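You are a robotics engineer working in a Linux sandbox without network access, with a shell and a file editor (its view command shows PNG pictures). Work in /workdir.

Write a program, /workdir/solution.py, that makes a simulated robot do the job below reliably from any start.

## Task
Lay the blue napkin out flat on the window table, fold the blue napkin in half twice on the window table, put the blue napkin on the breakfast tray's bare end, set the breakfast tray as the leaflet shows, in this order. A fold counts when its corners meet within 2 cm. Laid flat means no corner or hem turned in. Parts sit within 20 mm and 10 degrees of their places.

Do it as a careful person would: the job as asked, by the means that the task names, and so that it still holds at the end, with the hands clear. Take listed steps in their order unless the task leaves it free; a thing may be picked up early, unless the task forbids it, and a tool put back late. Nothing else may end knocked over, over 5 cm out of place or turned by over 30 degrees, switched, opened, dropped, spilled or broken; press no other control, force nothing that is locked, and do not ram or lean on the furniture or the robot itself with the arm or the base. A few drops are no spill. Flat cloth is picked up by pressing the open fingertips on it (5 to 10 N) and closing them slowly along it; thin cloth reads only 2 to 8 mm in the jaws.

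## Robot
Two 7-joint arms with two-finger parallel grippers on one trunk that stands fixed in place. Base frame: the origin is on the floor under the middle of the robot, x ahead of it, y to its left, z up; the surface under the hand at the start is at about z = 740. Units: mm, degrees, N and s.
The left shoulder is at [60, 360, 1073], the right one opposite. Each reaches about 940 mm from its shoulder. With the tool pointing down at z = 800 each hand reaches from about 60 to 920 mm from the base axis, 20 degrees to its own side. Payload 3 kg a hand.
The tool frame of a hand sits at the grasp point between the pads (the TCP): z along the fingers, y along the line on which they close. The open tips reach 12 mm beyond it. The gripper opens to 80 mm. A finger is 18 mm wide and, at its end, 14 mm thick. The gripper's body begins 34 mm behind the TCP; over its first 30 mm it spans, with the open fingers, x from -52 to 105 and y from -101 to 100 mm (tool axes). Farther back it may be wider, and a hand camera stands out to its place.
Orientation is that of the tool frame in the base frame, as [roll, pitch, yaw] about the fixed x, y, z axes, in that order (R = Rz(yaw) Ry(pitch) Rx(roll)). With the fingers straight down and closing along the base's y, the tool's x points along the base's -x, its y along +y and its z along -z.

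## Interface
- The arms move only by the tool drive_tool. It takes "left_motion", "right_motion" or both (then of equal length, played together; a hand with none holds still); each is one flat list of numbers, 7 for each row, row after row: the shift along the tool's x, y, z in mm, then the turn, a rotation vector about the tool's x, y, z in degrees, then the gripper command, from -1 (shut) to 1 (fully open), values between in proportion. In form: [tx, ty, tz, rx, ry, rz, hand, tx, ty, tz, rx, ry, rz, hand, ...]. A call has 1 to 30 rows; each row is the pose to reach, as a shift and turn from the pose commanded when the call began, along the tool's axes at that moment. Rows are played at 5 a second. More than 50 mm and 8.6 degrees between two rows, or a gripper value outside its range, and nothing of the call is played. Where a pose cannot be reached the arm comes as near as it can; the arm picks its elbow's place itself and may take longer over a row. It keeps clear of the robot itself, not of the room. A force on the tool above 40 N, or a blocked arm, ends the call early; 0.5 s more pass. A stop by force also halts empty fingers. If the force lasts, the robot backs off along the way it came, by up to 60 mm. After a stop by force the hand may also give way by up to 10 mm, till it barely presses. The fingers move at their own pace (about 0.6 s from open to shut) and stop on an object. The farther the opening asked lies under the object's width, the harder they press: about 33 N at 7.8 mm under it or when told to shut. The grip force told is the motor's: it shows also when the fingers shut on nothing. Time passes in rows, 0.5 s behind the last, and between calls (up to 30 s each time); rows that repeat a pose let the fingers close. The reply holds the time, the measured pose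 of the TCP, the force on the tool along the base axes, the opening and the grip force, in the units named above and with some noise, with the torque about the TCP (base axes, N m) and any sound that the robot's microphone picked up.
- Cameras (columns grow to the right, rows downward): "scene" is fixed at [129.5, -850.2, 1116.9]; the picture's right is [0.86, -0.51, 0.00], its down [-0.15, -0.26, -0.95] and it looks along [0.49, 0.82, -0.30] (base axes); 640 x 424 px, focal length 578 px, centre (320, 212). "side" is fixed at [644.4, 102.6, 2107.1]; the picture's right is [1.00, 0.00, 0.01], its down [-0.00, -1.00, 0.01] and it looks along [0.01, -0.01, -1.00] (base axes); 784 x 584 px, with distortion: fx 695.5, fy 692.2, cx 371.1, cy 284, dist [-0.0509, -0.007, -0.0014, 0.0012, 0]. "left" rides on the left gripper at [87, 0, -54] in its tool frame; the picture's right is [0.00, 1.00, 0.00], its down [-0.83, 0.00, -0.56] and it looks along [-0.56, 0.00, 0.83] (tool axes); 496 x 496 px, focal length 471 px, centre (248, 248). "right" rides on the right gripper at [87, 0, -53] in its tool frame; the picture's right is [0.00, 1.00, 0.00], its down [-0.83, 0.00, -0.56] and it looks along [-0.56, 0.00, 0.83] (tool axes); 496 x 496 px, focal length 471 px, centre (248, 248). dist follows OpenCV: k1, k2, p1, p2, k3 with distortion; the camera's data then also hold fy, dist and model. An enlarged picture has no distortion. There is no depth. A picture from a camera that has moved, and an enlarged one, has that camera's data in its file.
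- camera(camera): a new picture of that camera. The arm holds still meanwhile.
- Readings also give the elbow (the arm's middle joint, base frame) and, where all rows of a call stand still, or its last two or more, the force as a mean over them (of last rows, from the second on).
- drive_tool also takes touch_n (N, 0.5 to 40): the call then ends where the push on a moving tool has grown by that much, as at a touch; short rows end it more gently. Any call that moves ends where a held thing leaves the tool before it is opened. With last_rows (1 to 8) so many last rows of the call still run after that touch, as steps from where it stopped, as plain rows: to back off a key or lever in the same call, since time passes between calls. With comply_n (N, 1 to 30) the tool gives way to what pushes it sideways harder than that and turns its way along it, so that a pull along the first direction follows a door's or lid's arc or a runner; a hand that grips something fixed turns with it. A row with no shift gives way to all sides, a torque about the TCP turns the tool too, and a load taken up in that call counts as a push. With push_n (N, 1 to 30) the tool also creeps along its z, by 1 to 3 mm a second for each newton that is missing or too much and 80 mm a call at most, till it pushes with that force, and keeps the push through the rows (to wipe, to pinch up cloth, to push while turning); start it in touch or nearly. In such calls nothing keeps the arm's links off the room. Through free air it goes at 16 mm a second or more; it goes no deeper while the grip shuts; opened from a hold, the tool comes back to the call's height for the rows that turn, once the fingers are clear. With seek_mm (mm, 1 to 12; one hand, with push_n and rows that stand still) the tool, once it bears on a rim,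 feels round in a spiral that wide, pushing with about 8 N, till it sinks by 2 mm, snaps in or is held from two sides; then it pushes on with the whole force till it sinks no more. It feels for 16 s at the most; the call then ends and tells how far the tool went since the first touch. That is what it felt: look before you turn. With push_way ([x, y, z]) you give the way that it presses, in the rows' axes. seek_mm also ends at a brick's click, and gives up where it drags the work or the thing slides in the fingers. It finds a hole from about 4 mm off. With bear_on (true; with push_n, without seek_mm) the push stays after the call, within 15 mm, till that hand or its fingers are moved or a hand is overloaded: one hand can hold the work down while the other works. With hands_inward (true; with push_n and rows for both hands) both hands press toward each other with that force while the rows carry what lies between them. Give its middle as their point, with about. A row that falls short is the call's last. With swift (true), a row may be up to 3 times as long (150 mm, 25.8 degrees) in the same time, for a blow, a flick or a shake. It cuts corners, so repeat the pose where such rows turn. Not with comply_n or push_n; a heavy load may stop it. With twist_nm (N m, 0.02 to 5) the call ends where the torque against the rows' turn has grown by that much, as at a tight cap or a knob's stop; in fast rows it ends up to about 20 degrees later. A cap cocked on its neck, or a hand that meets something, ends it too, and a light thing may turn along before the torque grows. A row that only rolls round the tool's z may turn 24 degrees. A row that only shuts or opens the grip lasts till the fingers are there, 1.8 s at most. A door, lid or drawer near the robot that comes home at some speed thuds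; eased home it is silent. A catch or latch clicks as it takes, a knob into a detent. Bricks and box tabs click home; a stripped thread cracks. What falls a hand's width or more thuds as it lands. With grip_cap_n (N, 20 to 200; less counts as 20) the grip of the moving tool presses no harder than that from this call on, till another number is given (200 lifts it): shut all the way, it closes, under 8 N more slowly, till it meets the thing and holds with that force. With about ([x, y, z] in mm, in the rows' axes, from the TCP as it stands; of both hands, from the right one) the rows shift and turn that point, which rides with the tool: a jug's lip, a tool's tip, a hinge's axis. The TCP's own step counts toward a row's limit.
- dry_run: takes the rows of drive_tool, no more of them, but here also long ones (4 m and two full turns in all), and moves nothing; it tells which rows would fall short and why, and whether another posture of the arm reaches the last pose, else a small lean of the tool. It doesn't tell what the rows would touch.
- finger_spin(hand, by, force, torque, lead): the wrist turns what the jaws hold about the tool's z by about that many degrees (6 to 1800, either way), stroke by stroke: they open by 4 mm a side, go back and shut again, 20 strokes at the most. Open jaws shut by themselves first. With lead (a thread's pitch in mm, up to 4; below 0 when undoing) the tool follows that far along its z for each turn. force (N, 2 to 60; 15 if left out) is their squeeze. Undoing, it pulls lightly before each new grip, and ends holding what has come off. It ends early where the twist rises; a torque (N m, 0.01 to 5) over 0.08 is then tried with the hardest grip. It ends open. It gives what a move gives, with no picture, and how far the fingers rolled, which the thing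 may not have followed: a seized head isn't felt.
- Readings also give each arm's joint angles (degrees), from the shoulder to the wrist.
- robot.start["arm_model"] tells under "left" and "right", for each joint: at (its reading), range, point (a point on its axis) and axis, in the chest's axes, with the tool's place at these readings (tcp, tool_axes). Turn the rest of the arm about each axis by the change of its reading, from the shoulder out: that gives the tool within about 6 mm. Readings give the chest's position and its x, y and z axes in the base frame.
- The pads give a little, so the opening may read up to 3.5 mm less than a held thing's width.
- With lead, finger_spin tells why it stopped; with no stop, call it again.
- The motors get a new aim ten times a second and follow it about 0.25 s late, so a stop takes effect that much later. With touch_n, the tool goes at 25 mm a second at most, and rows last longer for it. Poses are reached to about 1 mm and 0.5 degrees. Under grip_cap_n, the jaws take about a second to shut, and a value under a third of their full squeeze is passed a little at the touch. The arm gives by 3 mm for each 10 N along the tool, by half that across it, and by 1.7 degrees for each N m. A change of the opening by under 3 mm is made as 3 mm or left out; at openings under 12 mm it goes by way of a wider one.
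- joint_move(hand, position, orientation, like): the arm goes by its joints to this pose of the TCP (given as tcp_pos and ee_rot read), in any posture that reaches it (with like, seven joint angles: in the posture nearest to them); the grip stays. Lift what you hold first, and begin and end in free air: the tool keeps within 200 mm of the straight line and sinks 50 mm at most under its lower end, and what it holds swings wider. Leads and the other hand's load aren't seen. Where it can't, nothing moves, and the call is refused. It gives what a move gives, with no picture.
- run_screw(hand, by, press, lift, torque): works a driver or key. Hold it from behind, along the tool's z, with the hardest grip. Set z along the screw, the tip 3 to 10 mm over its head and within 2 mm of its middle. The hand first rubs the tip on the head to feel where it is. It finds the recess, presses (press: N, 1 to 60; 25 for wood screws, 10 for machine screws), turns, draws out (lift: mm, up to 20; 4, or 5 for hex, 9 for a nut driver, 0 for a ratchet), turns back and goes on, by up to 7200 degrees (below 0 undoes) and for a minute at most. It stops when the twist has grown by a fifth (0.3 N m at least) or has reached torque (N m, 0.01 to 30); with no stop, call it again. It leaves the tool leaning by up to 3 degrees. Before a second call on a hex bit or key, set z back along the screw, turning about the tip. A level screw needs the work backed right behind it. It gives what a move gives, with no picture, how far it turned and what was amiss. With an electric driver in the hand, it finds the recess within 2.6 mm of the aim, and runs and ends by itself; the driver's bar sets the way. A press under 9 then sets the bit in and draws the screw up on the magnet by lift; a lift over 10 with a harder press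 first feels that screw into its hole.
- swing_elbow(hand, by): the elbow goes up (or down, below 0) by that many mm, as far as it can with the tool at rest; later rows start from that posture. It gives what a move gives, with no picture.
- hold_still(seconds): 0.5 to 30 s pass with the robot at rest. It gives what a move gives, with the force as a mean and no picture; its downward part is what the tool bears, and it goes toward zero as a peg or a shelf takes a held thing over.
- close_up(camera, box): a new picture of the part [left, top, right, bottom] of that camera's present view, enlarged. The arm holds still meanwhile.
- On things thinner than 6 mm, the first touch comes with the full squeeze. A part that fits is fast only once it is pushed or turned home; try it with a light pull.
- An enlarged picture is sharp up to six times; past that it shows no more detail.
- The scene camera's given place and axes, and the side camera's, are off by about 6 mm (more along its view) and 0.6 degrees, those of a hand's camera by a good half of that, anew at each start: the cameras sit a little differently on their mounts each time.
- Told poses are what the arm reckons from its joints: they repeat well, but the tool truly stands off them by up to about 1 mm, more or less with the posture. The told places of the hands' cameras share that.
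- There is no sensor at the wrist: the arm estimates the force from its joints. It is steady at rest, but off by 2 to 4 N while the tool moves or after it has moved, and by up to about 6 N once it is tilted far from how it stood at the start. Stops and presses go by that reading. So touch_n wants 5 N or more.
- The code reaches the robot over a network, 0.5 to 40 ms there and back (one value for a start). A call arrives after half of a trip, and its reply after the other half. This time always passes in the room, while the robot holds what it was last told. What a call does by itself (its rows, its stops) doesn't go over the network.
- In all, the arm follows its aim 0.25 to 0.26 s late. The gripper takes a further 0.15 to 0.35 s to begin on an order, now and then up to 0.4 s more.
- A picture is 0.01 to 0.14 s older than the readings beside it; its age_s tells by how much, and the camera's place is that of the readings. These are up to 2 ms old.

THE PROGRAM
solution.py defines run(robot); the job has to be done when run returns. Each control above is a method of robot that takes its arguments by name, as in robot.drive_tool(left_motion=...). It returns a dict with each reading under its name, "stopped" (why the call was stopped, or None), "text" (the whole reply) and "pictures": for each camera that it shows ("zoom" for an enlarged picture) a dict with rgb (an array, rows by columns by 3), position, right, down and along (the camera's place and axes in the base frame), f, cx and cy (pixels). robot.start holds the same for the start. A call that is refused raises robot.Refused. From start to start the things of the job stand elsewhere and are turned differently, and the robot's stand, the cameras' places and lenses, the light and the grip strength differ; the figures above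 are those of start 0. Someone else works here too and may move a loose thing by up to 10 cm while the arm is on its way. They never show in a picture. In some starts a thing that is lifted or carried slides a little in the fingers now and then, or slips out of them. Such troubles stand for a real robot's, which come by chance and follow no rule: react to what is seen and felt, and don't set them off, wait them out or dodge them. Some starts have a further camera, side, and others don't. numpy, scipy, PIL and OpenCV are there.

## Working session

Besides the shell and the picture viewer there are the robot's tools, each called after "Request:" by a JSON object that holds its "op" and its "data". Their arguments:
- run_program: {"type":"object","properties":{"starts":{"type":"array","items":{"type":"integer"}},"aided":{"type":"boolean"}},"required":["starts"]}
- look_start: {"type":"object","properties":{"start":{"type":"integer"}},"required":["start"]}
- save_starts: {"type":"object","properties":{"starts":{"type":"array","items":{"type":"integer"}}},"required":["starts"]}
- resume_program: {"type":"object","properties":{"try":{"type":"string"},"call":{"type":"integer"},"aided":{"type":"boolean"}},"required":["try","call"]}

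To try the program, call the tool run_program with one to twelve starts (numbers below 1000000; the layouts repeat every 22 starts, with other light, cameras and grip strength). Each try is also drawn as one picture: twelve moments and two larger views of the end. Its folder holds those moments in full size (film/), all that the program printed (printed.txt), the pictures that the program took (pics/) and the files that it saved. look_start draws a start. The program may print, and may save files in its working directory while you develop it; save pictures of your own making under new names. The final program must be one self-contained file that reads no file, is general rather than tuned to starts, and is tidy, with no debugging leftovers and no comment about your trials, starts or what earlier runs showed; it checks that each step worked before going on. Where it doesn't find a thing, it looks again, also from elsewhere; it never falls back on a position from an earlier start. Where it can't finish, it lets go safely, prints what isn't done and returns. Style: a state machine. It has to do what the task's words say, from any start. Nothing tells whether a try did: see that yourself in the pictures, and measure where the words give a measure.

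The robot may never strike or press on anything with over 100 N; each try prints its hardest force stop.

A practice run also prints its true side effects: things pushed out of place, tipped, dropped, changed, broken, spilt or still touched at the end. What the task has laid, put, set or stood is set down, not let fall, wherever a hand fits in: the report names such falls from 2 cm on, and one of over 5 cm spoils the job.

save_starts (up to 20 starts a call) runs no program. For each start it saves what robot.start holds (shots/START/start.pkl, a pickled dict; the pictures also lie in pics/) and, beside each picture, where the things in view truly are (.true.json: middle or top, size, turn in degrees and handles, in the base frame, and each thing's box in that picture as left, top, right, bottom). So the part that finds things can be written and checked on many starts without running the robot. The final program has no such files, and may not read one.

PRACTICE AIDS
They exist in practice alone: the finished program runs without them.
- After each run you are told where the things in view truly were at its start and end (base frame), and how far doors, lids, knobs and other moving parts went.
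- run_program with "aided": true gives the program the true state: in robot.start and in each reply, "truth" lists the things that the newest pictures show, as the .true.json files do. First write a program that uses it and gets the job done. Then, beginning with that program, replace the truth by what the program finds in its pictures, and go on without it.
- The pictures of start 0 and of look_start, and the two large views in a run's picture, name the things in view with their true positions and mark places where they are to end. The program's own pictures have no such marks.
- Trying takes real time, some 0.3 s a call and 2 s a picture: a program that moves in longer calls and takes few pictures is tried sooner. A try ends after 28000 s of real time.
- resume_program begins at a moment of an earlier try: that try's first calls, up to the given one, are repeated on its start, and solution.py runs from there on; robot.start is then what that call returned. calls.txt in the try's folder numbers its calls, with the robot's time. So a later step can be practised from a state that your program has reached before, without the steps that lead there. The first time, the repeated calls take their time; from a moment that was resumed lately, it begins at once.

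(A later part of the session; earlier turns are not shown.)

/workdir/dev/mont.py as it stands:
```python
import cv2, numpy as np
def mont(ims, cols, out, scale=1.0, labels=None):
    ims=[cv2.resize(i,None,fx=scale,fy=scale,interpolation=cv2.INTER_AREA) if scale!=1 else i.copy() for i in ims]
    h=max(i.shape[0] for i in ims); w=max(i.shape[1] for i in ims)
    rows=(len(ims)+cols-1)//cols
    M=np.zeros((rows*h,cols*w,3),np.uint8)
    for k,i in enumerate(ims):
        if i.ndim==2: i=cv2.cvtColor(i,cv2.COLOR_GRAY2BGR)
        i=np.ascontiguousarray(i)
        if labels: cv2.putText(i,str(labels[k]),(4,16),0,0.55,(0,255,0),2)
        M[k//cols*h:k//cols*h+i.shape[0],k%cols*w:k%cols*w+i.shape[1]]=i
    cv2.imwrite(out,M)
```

Request:
{"op": "run_program", "data": {"starts": [0,2,8,9,14,17,20,15], "aided": true}}

```text
start 0: the program crashed; ended at 175 s after 129 calls; force stops 0; side effects: none; picture: runs/049_start0/film.png
truly, at the start (base frame, mm): blue napkin middle [757.0, 113.0, 761.0], its own corners [[747.0, 140.0, 741.0], [803.0, 209.0, 749.0], [728.0, 68.0, 749.0], [687.0, 24.0, 741.0]], 17% lying open; window table top [925.0, 100.0, 740.0], turned -90.0 degrees; breakfast tray's bare end top [673.0, 425.0, 747.0], turned -90.0 degrees; coffee bowl middle [762.0, -184.0, 782.0], turned -92.0 degrees; egg cup middle [777.0, -312.0, 773.0], turned -56.0 degrees; butter pot middle [586.0, -90.0, 760.0], turned 93.0 degrees; boiled egg middle [709.0, -278.0, 780.0], turned -92.0 degrees; butter pot lid middle [637.0, -249.0, 767.0], turned 59.0 degrees; crockery board middle [706.0, -217.0, 751.0], turned -92.0 degrees; breakfast tray middle [745.0, 425.0, 750.0], turned -90.0 degrees
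truly, at the end (base frame, mm): blue napkin middle [756.0, 122.0, 756.0], its own corners [[746.0, 141.0, 740.0], [811.0, 213.0, 748.0], [732.0, 66.0, 751.0], [704.0, 11.0, 748.0]], 19% lying open; window table top [925.0, 100.0, 740.0], turned -90.0 degrees; breakfast tray's bare end top [673.0, 425.0, 747.0], turned -90.0 degrees; coffee bowl middle [854.0, 476.0, 777.0], turned -94.0 degrees; egg cup middle [664.0, 70.0, 761.0], turned 4.0 degrees; butter pot middle [586.0, -90.0, 760.0], turned 93.0 degrees; boiled egg middle [664.0, 70.0, 786.0], turned -86.0 degrees; butter pot lid middle [637.0, -249.0, 767.0], turned 59.0 degrees; breakfast tray middle [745.0, 425.0, 750.0], turned -90.0 degrees; crockery board middle [706.0, -218.0, 751.0], turned -92.0 degrees
set_part: the egg cup is not where it was
set_part: neither hand can take the egg cup
set_part: neither hand can take the egg cup
set_part: neither hand can take the egg cup
stuck

start 2: the program ran to its end; ended at 528 s after 337 calls; force stops 0; side effects: none; picture: runs/049_start2/film.png
truly, at the start (base frame, mm): blue napkin middle [734.0, -50.0, 761.0], its own corners [[727.0, -28.0, 741.0], [821.0, 9.0, 746.0], [679.0, -101.0, 744.0], [627.0, -83.0, 742.0]], 20% lying open; window table top [925.0, -50.0, 740.0], turned -90.0 degrees; breakfast tray's bare end top [673.0, 275.0, 747.0], turned -90.0 degrees; coffee bowl middle [765.0, -325.0, 782.0], turned -90.0 degrees; egg cup middle [823.0, -480.0, 767.0], turned -172.0 degrees; butter pot middle [653.0, -498.0, 760.0], turned 151.0 degrees; boiled egg middle [715.0, -420.0, 780.0], turned -90.0 degrees; butter pot lid middle [632.0, -405.0, 767.0], turned -90.0 degrees; breakfast tray middle [745.0, 275.0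, 750.0], turned -90.0 degrees; crockery board middle [710.0, -360.0, 751.0], turned -90.0 degrees
truly, at the end (base frame, mm): blue napkin middle [737.0, -51.0, 758.0], its own corners [[728.0, -28.0, 740.0], [825.0, 6.0, 745.0], [681.0, -102.0, 744.0], [624.0, -84.0, 741.0]], 21% lying open; window table top [925.0, -50.0, 740.0], turned -90.0 degrees; breakfast tray's bare end top [673.0, 275.0, 747.0], turned -90.0 degrees; coffee bowl middle [855.0, 323.0, 777.0], turned -83.0 degrees; egg cup middle [659.0, -50.0, 762.0], turned -144.0 degrees; butter pot middle [653.0, -498.0, 760.0], turned 151.0 degrees; boiled egg middle [659.0, -50.0, 788.0], turned -89.0 degrees; butter pot lid middle [632.0, -405.0, 767.0], turned -90.0 degrees; crockery board middle [710.0, -360.0, 751.0], turned -90.0 degrees
set_part: the egg cup is not where it was
set_part: neither hand can take the egg cup
set_part: neither hand can take the egg cup
set_part: neither hand can take the egg cup
set_part: neither hand can take the egg cup
set_part: neither hand can take the egg cup
set_part: neither hand can take the egg cup
set_part: neither hand can take the egg cup
set_part: neither hand can take the egg cup
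set_part: neither hand can take the egg cup
set_part: neither hand can take the egg cup
set_part: neither hand can take the egg cup
set_part: neither hand can take the egg cup
set_part: neither hand can take the egg cup
set_part: neither hand can take the egg cup
set_part: neither hand can take the egg cup
set_part: neither hand can take the egg cup
set_part: neither hand can take the egg cup
set_part: neither hand can take the egg cup
set_part: neither hand can take the egg cup
set_part: neither hand can take the egg cup
set_part: neither hand can take the egg cup
set_part: neither hand can take the egg cup
set_part: neither hand can take the egg cup
set_part: neither hand can take the egg cup
set_part: neither hand can take the egg cup
set_part: neither hand can take the egg cup
set_part: neither hand can take the egg cup

start 8: the program ran to its end; ended at 537 s after 287 calls; force stops 0; side effects: none; picture: runs/049_start8/film.png
truly, at the start (base frame, mm): blue napkin middle [716.0, 63.0, 760.0], its own corners [[721.0, 94.0, 741.0], [766.0, 163.0, 752.0], [681.0, -27.0, 741.0], [641.0, -21.0, 741.0]], 20% lying open; window table top [925.0, 50.0, 740.0], turned -90.0 degrees; breakfast tray's bare end top [673.0, 375.0, 747.0], turned -90.0 degrees; coffee bowl middle [765.0, -225.0, 782.0], turned -90.0 degrees; egg cup middle [844.0, -319.0, 768.0], turned -14.0 degrees; butter pot middle [609.0, -215.0, 772.0], turned 31.0 degrees; boiled egg middle [715.0, -320.0, 780.0], turned -90.0 degrees; butter pot lid middle [632.0, -305.0, 767.0], turned -90.0 degrees; crockery board middle [710.0, -260.0, 751.0], turned -90.0 degrees; breakfast tray middle [745.0, 375.0, 750.0], turned -90.0 degrees
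truly, at the end (base frame, mm): blue napkin middle [723.0, 67.0, 755.0], its own corners [[728.0, 100.0, 741.0], [775.0, 167.0, 750.0], [681.0, -26.0, 741.0], [639.0, -25.0, 746.0]], 20% lying open; window table top [925.0, 50.0, 740.0], turned -90.0 degrees; breakfast tray's bare end top [673.0, 375.0, 747.0], turned -90.0 degrees; coffee bowl middle [849.0, 423.0, 777.0], turned -90.0 degrees; egg cup middle [881.0, 304.0, 768.0], turned -13.0 degrees; butter pot middle [609.0, -215.0, 772.0], turned 31.0 degrees; boiled egg middle [647.0, 56.0, 761.0], turned -101.0 degrees; butter pot lid middle [632.0, -305.0, 767.0], turned -90.0 degrees; crockery board middle [710.0, -261.0, 751.0], turned -90.0 degrees; breakfast tray middle [745.0, 375.0, 750.0], turned -90.0 degrees; breakfast leaflet middle [1059.0, 4.0, 873.0], turned -79.0 degrees
set_part: the egg is not seen the same way twice
set_part: there is no room to grasp the egg
set_part: the egg is not seen the same way twice
set_part: the egg is not seen the same way twice
set_part: the egg is not seen the same way twice
set_part: the egg cup is not where it was
set_part: there is no room to grasp the egg
set_part: the egg cup is not where it was
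set_part: the egg cup is not where it was
set_part: the fingers met something at the egg
set_part: there is no room to grasp the egg
set_part: the egg is not where it was
set_part: there is no room to grasp the egg

start 9: the program crashed; ended at 3 s after 4 calls; force stops 0; side effects: none; picture: runs/049_start9/film.png
truly, at the start (base frame, mm): blue napkin middle [684.0, 140.0, 760.0], its own corners [[674.0, 174.0, 741.0], [752.0, 217.0, 742.0], [643.0, 74.0, 741.0], [596.0, 64.0, 750.0]], 20% lying open; window table top [925.0, 150.0, 740.0], turned -90.0 degrees; breakfast tray's bare end top [673.0, 475.0, 747.0], turned -90.0 degrees; coffee bowl middle [765.0, -125.0, 782.0], turned -90.0 degrees; egg cup middle [768.0, -319.0, 761.0], turned -17.0 degrees; butter pot middle [624.0, -300.0, 760.0], turned 30.0 degrees; boiled egg middle [715.0, -220.0, 780.0], turned -90.0 degrees; butter pot lid middle [615.0, -132.0, 767.0], turned 123.0 degrees; crockery board middle [710.0, -160.0, 751.0], turned -90.0 degrees; breakfast tray middle [745.0, 475.0, 750.0], turned -90.0 degrees
truly, at the end (base frame, mm): blue napkin middle [684.0, 140.0, 760.0], its own corners [[674.0, 174.0, 741.0], [752.0, 217.0, 742.0], [643.0, 74.0, 741.0], [596.0, 64.0, 750.0]], 20% lying open; window table top [925.0, 150.0, 740.0], turned -90.0 degrees; breakfast tray's bare end top [673.0, 475.0, 747.0], turned -90.0 degrees; coffee bowl middle [765.0, -125.0, 782.0], turned -90.0 degrees; egg cup middle [768.0, -319.0, 761.0], turned -17.0 degrees; butter pot middle [624.0, -300.0, 760.0], turned 30.0 degrees; boiled egg middle [715.0, -220.0, 780.0], turned -90.0 degrees; butter pot lid middle [615.0, -132.0, 767.0], turned 123.0 degrees
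Traceback (most recent call last):
  File "e13", line 3, in run
  File "h_job", line 58, in survey
  File "e_table", line 85, in see_tray
<run_path>.Setback: the tray is not wholly in sight

start 14: the program crashed; ended at 237 s after 176 calls; force stops 0; side effects: none; picture: runs/049_start14/film.png
truly, at the start (base frame, mm): blue napkin middle [774.0, 54.0, 759.0], its own corners [[782.0, 84.0, 741.0], [830.0, 149.0, 749.0], [733.0, 0.0, 752.0], [704.0, -36.0, 749.0]], 17% lying open; window table top [925.0, 50.0, 740.0], turned -90.0 degrees; breakfast tray's bare end top [673.0, 375.0, 747.0], turned -90.0 degrees; coffee bowl middle [765.0, -225.0, 782.0], turned -90.0 degrees; egg cup middle [800.0, -378.0, 767.0], turned -107.0 degrees; butter pot middle [707.0, -409.0, 760.0], turned 106.0 degrees; boiled egg middle [715.0, -320.0, 780.0], turned -90.0 degrees; butter pot lid middle [643.0, -258.0, 767.0], turned 80.0 degrees; crockery board middle [710.0, -260.0, 751.0], turned -90.0 degrees; breakfast tray middle [745.0, 375.0, 750.0], turned -90.0 degrees
truly, at the end (base frame, mm): blue napkin middle [774.0, 54.0, 759.0], its own corners [[782.0, 84.0, 741.0], [830.0, 149.0, 749.0], [733.0, 0.0, 752.0], [704.0, -36.0, 749.0]], 17% lying open; window table top [925.0, 50.0, 740.0], turned -90.0 degrees; breakfast tray's bare end top [673.0, 375.0, 747.0], turned -90.0 degrees; coffee bowl middle [851.0, 425.0, 777.0], turned -87.0 degrees; egg cup middle [659.0, 51.0, 761.0], turned -15.0 degrees; butter pot middle [707.0, -409.0, 760.0], turned 106.0 degrees; boiled egg middle [659.0, 51.0, 788.0], turned -89.0 degrees; butter pot lid middle [643.0, -258.0, 767.0], turned 80.0 degrees; breakfast tray middle [745.0, 375.0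, 750.0], turned -90.0 degrees; crockery board middle [710.0, -260.0, 751.0], turned -90.0 degrees
set_part: the hand has not got through: None
set_part: the egg cup is not where it was
set_part: neither hand can take the egg cup
set_part: neither hand can take the egg cup
set_part: neither hand can take the egg cup
set_part: neither hand can take the egg cup
set_part: neither hand can take the egg cup
set_part: neither hand can take the egg cup
stuck

start 17: the program crashed; ended at 2 s after 4 calls; force stops 0; side effects: none; picture: runs/049_start17/film.png
truly, at the start (base frame, mm): blue napkin middle [724.0, 178.0, 759.0], its own corners [[720.0, 205.0, 741.0], [766.0, 282.0, 751.0], [693.0, 138.0, 753.0], [658.0, 84.0, 757.0]], 18% lying open; window table top [925.0, 150.0, 740.0], turned -90.0 degrees; breakfast tray's bare end top [673.0, 475.0, 747.0], turned -90.0 degrees; coffee bowl middle [765.0, -125.0, 782.0], turned -90.0 degrees; egg cup middle [814.0, -273.0, 769.0], turned -158.0 degrees; butter pot middle [571.0, -84.0, 766.0], turned -85.0 degrees; boiled egg middle [715.0, -220.0, 780.0], turned -90.0 degrees; butter pot lid middle [625.0, -229.0, 767.0], turned 86.0 degrees; breakfast tray middle [745.0, 475.0, 750.0], turned -90.0 degrees
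truly, at the end (base frame, mm): blue napkin middle [724.0, 178.0, 759.0], its own corners [[720.0, 205.0, 741.0], [766.0, 282.0, 751.0], [693.0, 138.0, 753.0], [658.0, 84.0, 757.0]], 18% lying open; window table top [925.0, 150.0, 740.0], turned -90.0 degrees; breakfast tray's bare end top [673.0, 475.0, 747.0], turned -90.0 degrees; coffee bowl middle [765.0, -125.0, 782.0], turned -90.0 degrees; egg cup middle [814.0, -273.0, 769.0], turned -158.0 degrees; butter pot middle [571.0, -84.0, 766.0], turned -85.0 degrees; boiled egg middle [715.0, -220.0, 780.0], turned -90.0 degrees; butter pot lid middle [625.0, -229.0, 767.0], turned 86.0 degrees
Traceback (most recent call last):
  File "e13", line 3, in run
  File "h_job", line 58, in survey
  File "e_table", line 85, in see_tray
<run_path>.Setback: the tray is not wholly in sight

start 20: the program crashed; ended at 268 s after 185 calls; force stops 0; side effects: none; picture: runs/049_start20/film.png
truly, at the start (base frame, mm): blue napkin middle [765.0, -26.0, 758.0], its own corners [[758.0, 8.0, 741.0], [855.0, 34.0, 743.0], [709.0, -93.0, 741.0], [655.0, -81.0, 754.0]], 21% lying open; window table top [925.0, -50.0, 740.0], turned -90.0 degrees; breakfast tray's bare end top [673.0, 275.0, 747.0], turned -90.0 degrees; coffee bowl middle [765.0, -325.0, 782.0], turned -90.0 degrees; egg cup middle [790.0, -515.0, 761.0], turned -173.0 degrees; butter pot middle [575.0, -247.0, 760.0], turned -71.0 degrees; boiled egg middle [715.0, -420.0, 780.0], turned -90.0 degrees; butter pot lid middle [632.0, -405.0, 767.0], turned -90.0 degrees; breakfast tray middle [745.0, 275.0, 750.0], turned -90.0 degrees; crockery board middle [710.0, -360.0, 751.0], turned -90.0 degrees; breakfast leaflet middle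 [1077.0, -12.0, 873.0], turned -87.0 degrees
truly, at the end (base frame, mm): blue napkin middle [765.0, -27.0, 758.0], its own corners [[758.0, 8.0, 741.0], [855.0, 34.0, 743.0], [709.0, -94.0, 741.0], [660.0, -94.0, 748.0]], 22% lying open; window table top [925.0, -50.0, 740.0], turned -90.0 degrees; breakfast tray's bare end top [673.0, 275.0, 747.0], turned -90.0 degrees; coffee bowl middle [850.0, 323.0, 777.0], turned -92.0 degrees; egg cup middle [600.0, -46.0, 761.0], turned -52.0 degrees; butter pot middle [797.0, 204.0, 767.0], turned -11.0 degrees; boiled egg middle [600.0, -46.0, 787.0], turned 4.0 degrees; butter pot lid middle [798.0, 205.0, 795.0], turned -91.0 degrees; breakfast tray middle [745.0, 275.0, 750.0], turned -90.0 degrees; crockery board middle [710.0, -360.0, 751.0], turned -90.0 degrees
truly, parts that move: brown carton right bottom flap turns from 90 (shut) to 0 (open) degrees: -0 at the start, -0 to -0 on the way, -0 at the end; brown carton back bottom flap turns from 90 (shut) to 0 (open) degrees: 0 at the start, 0 to 0 on the way, 0 at the end; brown carton front bottom flap turns from 90 (shut) to 0 (open) degrees: 0 at the start, 0 to 0 on the way, 0 at the end; brown carton left bottom flap turns from 90 (shut) to 0 (open) degrees: 0 at the start, 0 to 0 on the way, 0 at the end
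set_part: the egg cup is not where it was
set_part: neither hand can take the egg cup
set_part: neither hand can take the egg cup
set_part: neither hand can take the egg cup
stuck

start 15: the program crashed; ended at 3 s after 4 calls; force stops 0; side effects: none; picture: runs/049_start15/film.png
truly, at the start (base frame, mm): blue napkin middle [788.0, 131.0, 760.0], its own corners [[804.0, 164.0, 741.0], [862.0, 207.0, 746.0], [741.0, 88.0, 757.0], [693.0, 63.0, 757.0]], 20% lying open; window table top [925.0, 150.0, 740.0], turned -90.0 degrees; breakfast tray's bare end top [673.0, 475.0, 747.0], turned -90.0 degrees; coffee bowl middle [765.0, -125.0, 782.0], turned -90.0 degrees; egg cup middle [872.0, -201.0, 761.0], turned 88.0 degrees; butter pot middle [742.0, -315.0, 760.0], turned -137.0 degrees; boiled egg middle [715.0, -220.0, 780.0], turned -90.0 degrees; butter pot lid middle [626.0, -173.0, 767.0], turned -179.0 degrees; crockery board middle [710.0, -160.0, 751.0], turned -90.0 degrees; breakfast tray middle [745.0, 475.0, 750.0], turned -90.0 degrees
truly, at the end (base frame, mm): blue napkin middle [788.0, 131.0, 760.0], its own corners [[804.0, 164.0, 741.0], [862.0, 207.0, 746.0], [741.0, 88.0, 757.0], [693.0, 63.0, 757.0]], 20% lying open; window table top [925.0, 150.0, 740.0], turned -90.0 degrees; breakfast tray's bare end top [673.0, 475.0, 747.0], turned -90.0 degrees; coffee bowl middle [765.0, -125.0, 782.0], turned -90.0 degrees; egg cup middle [872.0, -201.0, 761.0], turned 88.0 degrees; butter pot middle [742.0, -315.0, 760.0], turned -137.0 degrees; boiled egg middle [715.0, -220.0, 780.0], turned -90.0 degrees; butter pot lid middle [626.0, -173.0, 767.0], turned -179.0 degrees
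Traceback (most recent call last):
  File "e13", line 3, in run
  File "h_job", line 58, in survey
  File "e_table", line 85, in see_tray
<run_path>.Setback: the tray is not wholly in sight
```

```bash
cd /workdir && cat dev/lg.sh; N=60 W=230 dev/lg.sh 049_start0
```

```text
#!/bin/bash
# lg.sh RUNDIR [from-line] : compact log
tail -n +${2:-1} /workdir/runs/$1/log.txt | sed -E 's/ sides [0-9 ]+diag [0-9 ]+/ /; s/ flat (True|False)//; s/ open [0-9.]+$//' | cut -c1-${W:-200} | head -${N:-45}
#10 4s crockery bowl[762 -183 814 t0 s0.76 err -0.4 1.0 1.5 T0] egg cup[785 -311 790 t0 s0.59 err 7.5 0.8 -4.4 T0] egg[712 -276 776 t0 s0.66 err 3.2 1.8 -0.0 T0] butter pot[588 -89 779 t0 s0.75 err 2.1 1.2 -1.0 T0] lid[639 -248 76
#10 4s survey edge 530.0 mid 102 lane 119
#13 4s mats [('853 474 748', 0.9), ('807 355 748', 0.86), ('883 352 749', 0.84)]
#15 4s crockery bowl[761 -183 815 t0 s0.76 err -1.5 1.0 2.6 T0] egg cup[785 -311 790 t0 s0.59 err 7.5 0.8 -4.4 T0] egg[711 -276 778 t0 s0.68 err 1.9 2.0 1.5 T0] butter pot[589 -88 777 t0 s0.75 err 3.1 1.8 -3.0 T0] lid[636 -247 767
#15 4s plan left 761 -134 806 0 26 -9 6.1 to 853 474 808 0 0
#17 15s see bowl[761 -184 813 t0 s0.73 err -1.3 0.5 0.6 T0]
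#17 15s plan left 761 -134 804 0 26 -9 6.1 to 853 474 808 0 0
#20 21s grasped bowl 6.5 bowl[761 -184 813 t0 s0.73 err -1.3 -0.5 -0.4 T0]
#20 21s carry level 776.0
#23 31s down bowl 3.5
#25 34s put bowl[853 474 808 t0 s1.00 err -0.7 -1.8 0.5 T0]
#29 37s crockery bowl[850 472 810 t0 s0.78 err -3.9 -3.6 2.4 T0]
#31 37s crockery egg cup[782 -311 792 t0 s0.58 err 5.0 1.3 -2.0 T0] egg[710 -276 779 t0 s0.68 err 1.1 2.1 2.5 T0] butter pot[590 -88 776 t0 s0.77 err 3.5 2.1 -3.7 T0] lid[636 -247 767 t0 s0.59 err -1.0 1.7 5.7 T0]
#31 37s plan right 782 -311 790 30 0 0 0.3 to 665 70 782 0 0
#33 41s see egg cup[778 -311 794 t0 s0.73 err 1.4 1.5 0.1 T0]
#33 41s plan right 778 -311 792 30 0 0 0.5 to 665 70 782 0 0
#36 46s grasped egg cup 46.4 egg cup[778 -311 794 t0 s0.73 err 1.4 1.5 0.1 T0]
#36 46s carry level 776.0
#39 54s down egg cup -0.1
#41 57s put egg cup[665 70 782 t0 s1.00 err 0.0 1.0 0.0 T0]
#41 57s plan left 665 70 780 -30 17 -10 8.4 to 883 353 789 0 0
#44 65s see egg cup[665 69 782 t0 s0.69 err 0.1 0.4 -0.2 T0]
#44 65s plan left 665 69 780 -30 17 -10 8.4 to 883 353 789 0 0
#47 72s grasped egg cup 46.4 egg cup[665 69 782 t0 s0.69 err 0.1 0.4 -0.2 T0]
#47 72s carry level 776.0
#50 79s down egg cup -0.1
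#52 82s put egg cup[883 353 789 t0 s1.00 err 0.0 -0.5 0.0 T0]
#56 85s crockery bowl[850 473 810 t0 s0.78 err -3.7 -3.3 2.4 T0] egg cup[878 351 793 t0 s0.69 err -4.8 -1.6 4.3 T0]
#58 85s crockery egg[714 -276 774 t0 s0.69 err 4.9 1.6 -2.3 T0] butter pot[589 -88 776 t0 s0.77 err 3.4 1.9 -4.0 T0] lid[637 -247 765 t0 s0.58 err -0.4 1.6 4.2 T0]
#58 85s plan right 714 -276 782 30 0 0 0.3 to 665 70 763 0 0
#60 90s see egg[711 -276 775 t0 s0.76 err 1.5 1.7 -0.6 T0]
#60 90s plan right 711 -276 783 30 0 0 0.3 to 665 70 763 0 0
#63 96s grasped egg 41.0 egg[711 -276 775 t0 s0.76 err 1.5 1.7 -0.6 T0]
#63 96s carry level 776.0
#66 103s down egg -1.0
#68 106s put egg[665 70 763 t0 s1.00 err 1.0 1.0 0.0 T0]
#68 106s plan left 665 70 771 -30 11 -7 2.9 to 878 351 789 0 0
#71 113s see egg[665 68 762 t0 s0.84 err 1.4 -0.8 -0.9 T0]
#71 113s plan left 665 68 770 -30 11 -7 2.9 to 878 351 789 0 0
#74 118s grasped egg 41.0 egg[665 68 762 t0 s0.84 err 0.4 -0.8 -0.9 T0]
#74 118s carry level 776.0
#77 123s see egg cup[883 353 789 t0 s0.71 err 0.1 0.4 0.1 T0]
#79 126s down egg 6.5
#81 130s put egg[883 353 789 t0 s1.00 err -0.9 0.4 0.0 T3]
#85 133s crockery bowl[850 472 810 t0 s0.77 err -4.0 -3.8 2.7 T0] egg[892 349 784 t0 s0.56 err 8.2 -4.2 -5.0 T3]
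#85 133s plan left 892 349 792 -30 17 -10 5.7 to 883 353 789 0 0
#87 136s see egg[885 353 788 t0 s0.61 err 1.4 -0.3 -0.8 T3]
#87 136s plan left 885 353 796 -15 13 -3 3.8 to 883 353 789 0 0
#89 138s see egg[885 353 788 t0 s0.62 err 1.2 -0.2 -1.1 T3]
#89 138s plan left 885 353 796 -15 13 -3 2.8 to 883 353 789 0 0
#92 143s grasped egg 46.1 egg[885 353 788 t0 s0.62 err 1.2 -0.2 -1.1 T3]
#92 143s carry level 806.0
#95 145s see egg cup[891 352 789 t0 s0.16 err 9.3 -1.9 -48.3 T0]
#95 145s SETBACK the egg cup is not where it was L[884 353 844|-15] w46.1 fz0 R[467 -217 1119|-0] w79.9 fz2
#95 145s carry level 776.0
#98 153s down egg 16.9
#100 156s put egg[665 70 763 t0 s1.00 err 1.0 0.0 -19.0 T3]
#104 159s crockery bowl[850 473 810 t0 s0.78 err -3.8 -3.3 2.5 T0]
#106 159s crockery egg cup[954 -113 781 t34 s0.64 err 278.3 -183.1 2.7 T0] butter pot[590 -88 776 t0 s0.78 err 3.7 2.0 -4.1 T0] lid[636 -248 766 t0 s0.61 err -0.5 1.5 4.9 T0]
#108 159s crockery butter pot[590 -88 776 t0 s0.79 err 3.7 2.0 -4.1 T0] lid[636 -248 766 t0 s0.61 err -0.5 1.5 4.9 T0]
```

```bash
cd /workdir && cat src/d_parts.py
```

```text
# ---------------------------------------------------------------- seeing the crockery

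class Shape:
    """A round thing. `profile` is its outside as (radius, height) from foot to top, `arcs` its
    sharp edges as (radius, height, degrees in sight, weight), `sides` the heights between which its
    outline shows and `paints` its colours as (radius, height, colour)."""

    def __init__(self, name, profile, arcs, sides, paints, topples=False):
        self.name, self.paints, self.topples = name, paints, topples
        self.profile = np.array(profile, float)
        self.radius, self.height = self.profile.max(0)
        self.level = max(h for r, h in profile if r == self.radius)
        self.arcs = np.array([(r, h, np.radians(a)) for r, h, span, count in arcs
                              for a in np.linspace(-span / 2, span / 2, count, endpoint=False)]).reshape(-1, 3)
        self.sides = []
        for (r0, h0), (r1, h1) in zip(profile, profile[1:]):
            if sides[0] <= h0 and h1 <= sides[1]:
                count = int(np.hypot(r1 - r0, h1 - h0) / 4.5) + 1
                self.sides += [(r0 + (r1 - r0) * t, h0 + (h1 - h0) * t, *unit(vec(h1 - h0, r0 - r1)), sign)
                               for t in (np.arange(count) + 0.5) / count for sign in (-1, 1)]
        self.sides = np.array(self.sides).reshape(-1, 5)

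    def standing(self, xy, floor):
        return Thing(self, (xy[0], xy[1], floor + self.level, 0, 0))

    def lying(self, xy, floor, toward):
        return Thing(self, (xy[0], xy[1], floor + self.radius, *(90 * heading(toward))))

    def match(self, view, states, blur):
        """Scores states (the middle of the widest level and the tilt vector, one a row) against a picture."""
        tilt = np.radians(np.hypot(states[:, 3], states[:, 4]))[:, None]
        up = np.c_[units(states[:, 3:]) * np.sin(tilt), np.cos(tilt)][:, None]
        foot = states[:, None, :3] - up * self.level
        camera = view.origin - foot
        above = (camera * up).sum(-1)
        front = units(camera - up * above[..., None])
        away, side = (camera * front).sum(-1), np.cross(up, front)

        def outward(angle):
            return front * np.cos(angle)[..., None] + side * np.sin(angle)[..., None]

        def point(r, h, angle):
            return foot + outward(angle) * np.reshape(r, (-1, 1)) + up * np.reshape(h, (-1, 1))

        r, h, angle = self.arcs.T
        on_arcs = point(r, h, angle)
        arc_normals = np.cross(on_arcs - view.origin, outward(angle + np.pi / 2))
        r, h, out, rise, sign = self.sides.T
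        cosine = (out * r + rise * (h - above)) / (out * away)
        angle = sign * np.arccos(np.clip(cosine, -1, 1))
        side_normals = (outward(angle) * out[:, None] + up * rise[:, None]) * (np.abs(cosine) < 1)[..., None]
        edges = view.edge_match(np.hstack([on_arcs, point(r, h, angle)]), np.hstack([arc_normals, side_normals]), blur)
        around = np.linspace(0, 2 * np.pi, 10, endpoint=False)
        colours = np.mean([view.colour_match(point(r, h, around), colour) for r, h, colour in self.paints], 0)
        return edges * (0.1 + 0.9 * ramp(colours, 0.1, 0.7))

    def fit(self, view, start, play=4.0, sink=7.0, tilting=14.0):
        """The thing near the state `start`: about `play` mm aside, `sink` mm higher or lower.
        It keeps the tilt of that state unless another fits clearly better."""
        start = np.array(start, float)
        scale, ray = view.scale(start[:3]), unit(start[:3] - view.origin)
        aside = unit(np.cross(ray, view.axes[1]))
        steps = np.zeros((5, 5))
        steps[:3, :3] = aside * play, np.cross(ray, aside) * play, ray * sink * 0.7
        steps[3:, 3:] = np.eye(2) * tilting

        def settle(state, steps, count):
            for blur, share in ((round(1.0 * scale, 1), 1.0), (round(0.5 * scale, 1), 0.6), (0.6, 0.2)):
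                def score(states):
                    astray = (np.maximum(0, np.abs(states[:, 2] - start[2]) - sink)
                              + np.maximum(0, np.abs(np.hypot(*states[:, 3:].T) - norm(start[3:])) - 2.5 * tilting))
                    return self.match(view, states, blur) - 0.03 * astray

                narrowed = steps * np.where(np.arange(len(steps)) < 2, share ** 2, share)[:, None]
                state, best = climb(score, state, narrowed, count=count)
            return Thing(self, state, best)

        if norm(start[3:]) > 60:
            steps[3, 3:] = 8 * unit(across(start[3:]))
            flipped = (*Thing(self, start).at_height(self.height - self.level), *-start[3:])
            return max((settle(np.array(state), steps[:4], 120) for state in (start, flipped)), key=lambda thing: thing.score)
        found = plain = settle(start, steps[:3], 80)
        if tilting and len(self.arcs) and plain.score < 0.62:
            for state in (plain.state, start):
                tilted = settle(state, steps, 200)
                if tilted.score > max(found.score, plain.score + 0.05):
                    found = tilted
        return found

    def search(self, view, low, high, floor, **limits):
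        """The likeliest fits among what stands, or else lies, on about the level `floor` in the given area."""
        grid = np.mgrid[low[0]:high[0]:4.0, low[1]:high[1]:4.0].reshape(2, -1).T
        tint, found = cv2.blur(view.colours[self.paints[-1][2]], (9, 9)), []
        postures = [[self.standing((0, 0), floor)], [self.lying((0, 0), floor, toward) for toward in range(0, 360, 30)]]
        for models in postures[:1 + self.topples]:
            places = np.pad(grid, ((0, 0), (0, 3)))
            places = places[lookup(tint, view.pixels(places[None, :, :3] + models[0].place))[0] > 0.3]
            if len(places) == 0 or any(thing.score > 0.55 for thing in found):
                break
            blur = round(2 * view.scale(places.mean(0)[:3] + models[0].place))
            scores = np.concatenate([self.match(view, places + model.state, blur) for model in models])
            states = np.vstack([places + model.state for model in models])[np.argsort(-scores)]
            for _ in range(3):
                if len(states):
                    found.append(self.fit(view, states[0], **limits))
                    states = states[np.hypot(*(states[:, :2] - states[0, :2]).T) > 30]
        return [thing for thing in found if thing.score > 0.35]


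class Thing:
    """A shape at a place."""

    def __init__(self, shape, state, score=1.0):
        self.shape, self.state, self.score = shape, np.array(state, float), score
        self.place, self.tilt = self.state[:3], self.state[3:]
        self.axes = Pose.swing(-self.tilt)
        self.up = self.axes[:, 2]

    def is_lying(self):
        return norm(self.tilt) > 60

    def at_height(self, h):
        return self.place + self.up * (h - self.shape.level)

    def points(self):
        local = np.vstack([ring((0, 0), r, h - self.shape.level) for r, h in self.shape.profile])
        return self.place + local @ self.axes.T

    def gap(self, points):
        """The distance from the nearest of the points to the cylinder around the thing."""
        local = (points - self.at_height(self.shape.height / 2)) @ self.axes
        wide, high = np.hypot(local[:, 0], local[:, 1]) - self.shape.radius, np.abs(local[:, 2]) - self.shape.height / 2
        return float((np.hypot(np.maximum(wide, 0), np.maximum(high, 0)) + np.minimum(np.maximum(wide, high), 0)).min())


EGG_PROFILE = [(21 * np.cos(a), 23 + (31 if a > 0 else 23) * np.sin(a)) for a in np.radians(np.arange(-90, 91, 6))]
BOWL = Shape("bowl", [(28, 0), (28, 8), (42, 19), (47.5, 31), (52.5, 61)],
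             [(52.5, 61, 360, 48), (49.2, 61, 360, 48)], (31, 61), [(51.3, 61, "blue"), (35, 61, "white")])
CUP = Shape("egg cup", [(21, 0), (21, 3), (11, 8), (11, 14), (21, 26), (24, 42)],
            [(24, 42, 360, 30), (21, 42, 360, 36), (21, 1.5, 150, 14)], (26, 42), [(22.5, 42, "white"), (13, 42, "white")], True)
EGG = Shape("egg", EGG_PROFILE, [], (5, 52), [(16, 23, "brown"), (8, 30, "brown")], True)
POT = Shape("butter pot", [(25, 0), (25, 40)],
            [(24.8, 39.5, 360, 28), (20.3, 40, 360, 42), (25, 0, 150, 10)], (0, 40), [(12, 40, "yellow"), (22.7, 40, "yellow")], True)
LID = Shape("lid", [(19, 0), (19, 6), (26, 6), (26, 9), (6.5, 15), (8.5, 18), (8.5, 27), (5, 30)],
            [(26.2, 9, 360, 42), (8.5, 27, 360, 20), (5, 30, 360, 12)], (18, 27), [(21, 10, "yellow"), (13, 13, "yellow")])
BIG_MAT, *SMALL_MATS = (Shape("mat", [(r, 0), (r, 1)], [(r, 0.5, 360, 48)], (0, 0),
                              [(r + 6, 0, "red"), (r - 6, 0, "cork")]) for r in (40, 28, 26))
LEAFLET = (BOWL, CUP, EGG, POT, LID)
PARTNER = {CUP: EGG, EGG: CUP, POT: LID, LID: POT}
SEAT_HEIGHTS = {EGG: 19.0, LID: 34.0}


def tell_apart(choices):
    """One fit or none from each list, so that no two share a place and the sum of scores is highest."""
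    def worth(things):
        crowded = any(norm(a.place[:2] - b.place[:2]) < 0.6 * (a.shape.radius + b.shape.radius)
                      for a, b in itertools.combinations(things, 2))
        return -1 if crowded else sum(thing.score for thing in things)

    picks = ([thing for thing in pick if thing] for pick in itertools.product(*(fits + [None] for fits in choices)))
    return {thing.shape: thing for thing in max(picks, key=worth)}


class Tray:
    """The tray's rim as a rectangle; `along` runs from its bare end to the mats, and places
    on it are given from the middle of the rim at the bare end."""

    FLOOR, RIM = TABLE + 7, TABLE + 20

    def __init__(self, view):
        top = TopView(view, (450, -100), (1050, 850), self.RIM, cell=2.0)
        red = (cv2.blur(top.sample(view.colours["red"]), (3, 3)) > 0.5) & top.seen
        dim = top.sample(view.channels[..., 0])
        lit = cv2.morphologyEx((dim > np.percentile(dim[top.seen], 90) - 0.45).astype(np.uint8), cv2.MORPH_CLOSE, disc(2))
        mask = largest_patch(cv2.morphologyEx((red & (lit == 0)).astype(np.uint8), cv2.MORPH_OPEN, disc(1)))
        if mask.sum() < 4000:
            raise Setback("the tray is not in sight")
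        corners = cv2.boxPoints(cv2.minAreaRect(top.xy[mask].astype(np.float32))).astype(float)
        short, long = sorted((corners[1] - corners[0], corners[2] - corners[1]), key=norm)
        self.centre, self.length, self.width = corners.mean(0), norm(long), norm(short)
        self.along = unit(long) * np.sign(long[0])
        self.low, self.high = corners.min(0), corners.max(0)

    def point(self, local):
        return self.centre + self.along * (local[0] - self.length / 2) + across(self.along) * local[1]

    def local(self, xy):
        return vec((xy - self.centre) @ self.along + self.length / 2, (xy - self.centre) @ across(self.along))

    def covers(self, xy):
        along, aside = self.local(xy[:2])
        return bool(0 < along < self.length and abs(aside) < self.width / 2)

    def rim_gap(self, points):
        """The distance from the nearest of the points to the rim."""
        local = (points[:, :2] - self.centre) @ np.array([self.along, across(self.along)]).T
        outside = (np.abs(local) - (self.length / 2, self.width / 2)).max(1)
        return float(np.hypot(np.maximum(0, np.abs(outside + 6) - 6), np.maximum(0, points[:, 2] - self.RIM)).min())
```

```bash
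cd /workdir && for s in 2 14 20; do echo == $s; grep -E "SETBACK|down|crockery bowl\[8|STOP|NOTE" runs/049_start$s/log.txt | cut -c1-260 | head -11; done; echo; N=24 W=170 dev/lg.sh 049_start8 30
```

```text
== 2
#23 28s down bowl 1.1
#34 50s down bowl 4.7
#40 56s crockery bowl[852 319 808 t0 s0.79 err -2.6 -4.5 0.3 T0]
#50 75s down egg cup -1.1
#61 98s down egg cup -0.5
#67 104s crockery bowl[853 318 808 t0 s0.78 err -2.4 -4.8 0.4 T0] egg cup[878 199 793 t0 s0.69 err -5.6 -3.4 4.3 T0]
#77 122s down egg -0.0
#90 146s down egg 4.9
#96 152s crockery bowl[852 318 808 t0 s0.79 err -2.8 -4.8 0.5 T0] egg[893 197 784 t0 s0.59 err 9.2 -5.1 -6.0 T3]
#104 164s SETBACK the egg cup is not where it was L[884 201 843|-30] w46.5 fz1 R[470 -371 1121|-0] w80.1 fz0
#107 171s down egg 18.9
== 14
#23 26s down bowl 0.6
#32 46s SETBACK the hand has not got through: None L[828 384 821|-30] w5.3 fz-2 R[469 -266 1121|-0] w80.0 fz1
#35 53s down bowl -0.8
#49 77s down bowl -0.4
#55 83s crockery bowl[847 423 809 t0 s0.80 err -3.8 -1.8 1.2 T0]
#67 102s down egg cup 0.1
#78 125s down egg cup -0.9
#84 131s crockery bowl[847 424 809 t0 s0.79 err -3.5 -1.3 1.1 T0] egg cup[876 303 791 t0 s0.67 err -4.3 -0.4 2.5 T0]
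#94 148s down egg -0.5
#107 172s down egg 6.3
#113 179s crockery bowl[848 423 809 t0 s0.80 err -3.2 -1.5 1.0 T0] egg[890 300 784 t0 s0.58 err 10.0 -2.2 -6.9 T2]
== 20
#23 26s down bowl 1.3
#34 49s down bowl -0.0
#40 55s crockery bowl[847 321 807 t0 s0.78 err -3.0 -1.9 -0.4 T0]
#50 74s down egg cup 1.1
#61 97s down egg cup 1.2
#67 104s crockery bowl[847 321 807 t0 s0.77 err -3.1 -1.7 -0.5 T0] egg cup[876 202 788 t0 s0.64 err -2.7 -1.7 -0.7 T0]
#77 120s down egg 1.1
#90 144s down egg 6.6
#96 150s crockery bowl[847 321 807 t0 s0.78 err -3.0 -2.1 -0.6 T0] egg[884 201 784 t0 s0.52 err 4.8 -3.2 -6.0 T1]
#106 169s down butter pot -0.3
#112 175s crockery bowl[847 321 807 t0 s0.78 err -2.9 -1.8 -0.1 T0] egg[887 201 783 t0 s0.52 err 7.8 -3.2 -7.5 T1] butter pot[797 203 785 t0 s0.68 err -0.4 -1.2 -1.7 T0]

#53 76s grasped egg cup 45.9 egg cup[854 -319 788 t30 s0.53 err -0.8 0.2 2.1 T29]
#53 76s carry level 776.0
#56 84s down egg cup 3.0
#58 87s put egg cup[659 52 782 t0 s1.00 err 1.0 0.0 -2.0 T5]
#58 87s plan left 659 52 780 -30 11 -7 5.0 to 880 306 789 0 0
#61 94s see egg cup[656 53 784 t4 s0.72 err -0.4 1.1 0.0 T5]
#61 94s plan left 656 53 782 -29 16 -6 6.1 to 880 306 789 0 0
#64 100s grasped egg cup 45.6 egg cup[656 53 784 t4 s0.72 err -0.4 1.1 0.0 T5]
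#64 100s carry level 776.0
#67 107s down egg cup 0.1
#69 110s put egg cup[880 306 789 t0 s1.00 err -1.3 1.6 0.0 T0]
#73 113s crockery bowl[846 423 807 t0 s0.75 err -3.0 0.1 -0.9 T0] egg cup[876 305 790 t0 s0.68 err -5.1 1.3 1.3 T0]
#75 113s crockery egg[713 -318 776 t0 s0.69 err -1.8 2.4 -0.3 T0] butter pot[608 -213 791 t0 s0.78 err -1.0 1.9 -1.0 T0] lid[628 -302 765 t0 s0.54 err -4.2 2.7 4.3 T0]
#75 113s plan right 713 -318 784 30 0 0 0.3 to 659 52 763 0 0
#77 117s see egg[716 -319 776 t0 s0.78 err 1.3 0.9 0.3 T0]
#77 117s plan right 716 -319 784 30 0 0 0.3 to 659 52 763 0 0
#80 123s grasped egg 40.8 egg[716 -319 776 t0 s0.78 err 1.3 1.9 0.3 T0]
#80 123s carry level 776.0
#83 130s down egg 1.7
#85 133s put egg[659 52 763 t0 s1.00 err 41.0 7.0 6.0 T89]
#85 133s plan left 659 52 771 -30 11 -7 2.8 to 876 305 789 0 0
#88 140s see egg[611 66 770 t90 s0.46 err -9.3 17.5 9.2 T89]
#88 140s plan left 607 59 770 61 12 22 20.9 to 876 305 789 0 0
#90 145s see egg[624 48 760 t93 s0.44 err 9.1 5.5 -0.9 T89]
```

```bash
cd /workdir && cat dev/pk.py; ls runs/049_start0/p10[4-9]* runs/049_start0/p08[3-9]*; python dev/pk.py 3 0.9 049_start0/p085 049_start0/p106 049_start0/p108
```

```text
import sys,glob,pickle,cv2,os
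sys.path.insert(0,'/workdir/dev')
from mont import mont
def load(f): return pickle.load(open(f,'rb'))
if __name__=='__main__':
    cols=int(sys.argv[1]); sc=float(sys.argv[2]); fs=[]
    for a in sys.argv[3:]:
        r,p=a.split('/'); fs+=sorted(glob.glob(f'/workdir/runs/{r}/{p}'+('' if '.' in p else '*.pkl')))
    ims=[load(f)['pic']['rgb'][...,::-1] if f.endswith('pkl') else cv2.imread(f) for f in fs]
    H=int(496*sc); ims=[cv2.resize(i,(int(i.shape[1]*H/i.shape[0]),H),interpolation=cv2.INTER_AREA) for i in ims]
    ims=[i[:,max(0,(i.shape[1]-int(H*1.15))//2):][:,:int(H*1.15)] for i in ims] if len(set(i.shape[1] for i in ims))>1 else ims
    mont(ims,cols,'/workdir/view/a.png',1,[f.split('/')[-2].split('start')[1]+':'+os.path.basename(f)[:-4] for f in fs]); print(len(fs))
runs/049_start0/p083_left.pkl
runs/049_start0/p084_left.pkl
runs/049_start0/p085_zoom.pkl
runs/049_start0/p087_left.pkl
runs/049_start0/p089_left.pkl
runs/049_start0/p104_zoom.pkl
runs/049_start0/p105_right.pkl
runs/049_start0/p106_zoom.pkl
runs/049_start0/p107_right.pkl
runs/049_start0/p108_zoom.pkl
runs/049_start0/p109_left.pkl
3
```

View /workdir/view/a.png

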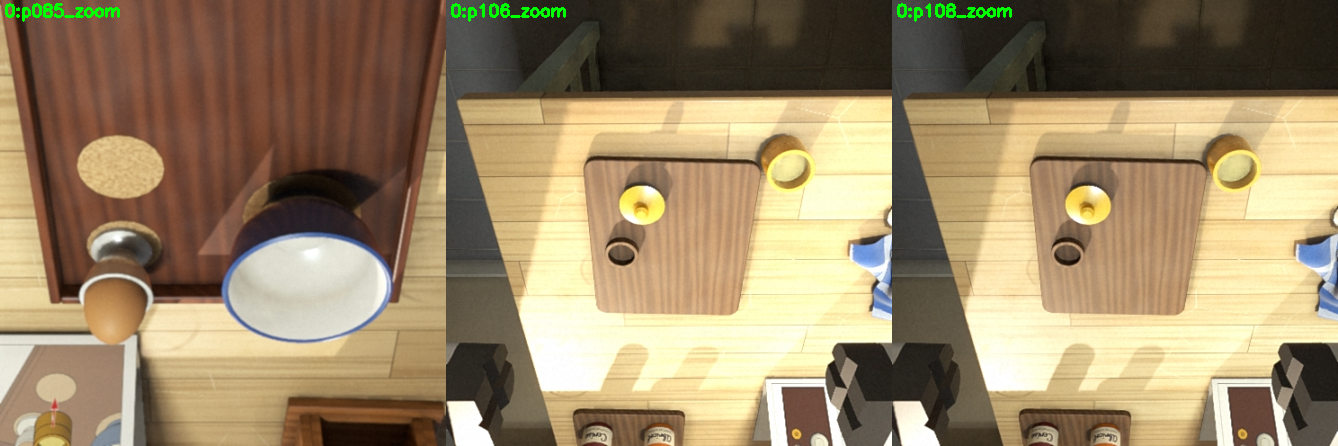

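```bash
cd /workdir && N=14 W=170 dev/lg.sh 049_start14 11; sed -n '29,34p' runs/049_start14/calls.txt | cut -c1-200; cat dev/off.py; grep -E "lid" runs/049_start20/log.txt | grep -E "see|down|put|crockery bowl\[8" | cut -c1-330 | head -8
```

```text
#25 30s put bowl[660 52 801 t0 s1.00 err -1.0 1.0 0.5 T0]
#25 30s plan left 635 9 792 -30 4 8 2.1 to 853 426 808 0 0
#28 36s see bowl[662 51 799 t0 s0.67 err 0.8 0.2 -1.5 T0]
#28 36s plan left 637 8 790 -30 4 8 2.1 to 853 426 808 0 0
#31 41s grasped bowl 5.6 bowl[662 51 799 t0 s0.67 err 1.8 1.2 -2.5 T1]
#31 41s carry level 776.0
#32 46s SETBACK the hand has not got through: None L[828 384 821|-30] w5.3 fz-2 R[469 -266 1121|-0] w80.0 fz1
#32 46s carry level 776.0
#35 53s down bowl -0.8
#37 57s put bowl[660 52 801 t0 s1.00 err 1.0 3.0 0.5 T0]
#41 60s crockery
#41 60s plan left 635 9 792 -30 4 8 2.1 to 851 427 808 0 0
#43 63s see bowl[659 49 799 t0 s0.67 err 0.5 0.4 -1.5 T0]
#43 63s plan left 635 7 790 -30 4 8 2.1 to 851 427 808 0 0
29 37.5 s drive_tool
30 39.7 s drive_tool
31 41.2 s drive_tool
32 45.7 s drive_tool
33 50.1 s drive_tool
34 51.2 s drive_tool
import sys,glob,pickle,os,re
os.makedirs('/tmp/o_start0',exist_ok=True); os.chdir('/tmp/o_start0')
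for p in 'a_base,b_arms,c_cloth,d_parts,e_table,f_drape,h_job'.split(','): exec(compile(open(f'/workdir/src/{p}.py').read(),p,'exec'))
exec(open('/workdir/dev/harness.py').read())
log=keep=lambda *a:None
class Rob:
    class Refused(Exception): pass
    def __init__(s,S): s.start=pickle.load(open(f'/workdir/shots/{S%22}/start.pkl','rb'))
_J={}
def at_pic(rundir,n,z=741):
    """job, outline, true napkin for picture n of a run"""
    if rundir not in _J: _J[rundir]=restore(Rob(int(rundir.split('start')[1])),rundir)
    j=_J[rundir]; d=pickle.load(open(glob.glob(f'/workdir/runs/{rundir}/p{n:03d}*.pkl')[0],'rb')); j.arms.now.update(d['now'])
    j.arms.call=lambda c,**a:{'pictures':{d['cam']:d['pic']}}
    return j,j.draper.outline(d['cam'],z),([t for t in d['truth'] if t['name']=='blue napkin'] or [None])[0]
def looks(run,pat):
    for f in sorted(glob.glob(f'/workdir/runs/{run}_start*/log.txt')):
        for l in open(f):
            if re.search(pat,l): yield f.split('/')[-2],int(l.split()[0][1:]),l
#116 179s see lid[632 -405 762 t0 s0.68 err 0.2 -0.2 0.7 T0]
#122 192s down lid 0.9
#124 196s put lid[659 -48 749 t0 s1.00 err -1.0 0.0 -1.0 T2]
#127 203s see lid[662 -49 749 t3 s0.67 err 2.0 -0.9 -0.7 T2]
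#135 217s down lid -1.2
#137 220s put lid[798 203 790 t0 s1.00 err 0.4 -1.8 1.0 T0]
#141 223s crockery bowl[847 321 807 t0 s0.79 err -3.2 -2.0 -0.9 T0] egg[887 201 782 t0 s0.53 err 7.6 -3.5 -8.3 T1] lid[798 203 786 t0 s0.56 err 0.2 -2.2 -3.1 T0]
#160 253s crockery bowl[847 321 807 t0 s0.78 err -3.1 -1.9 -0.6 T0] lid[801 203 784 t0 s0.57 err 2.6 -2.4 -5.0 T0]
```

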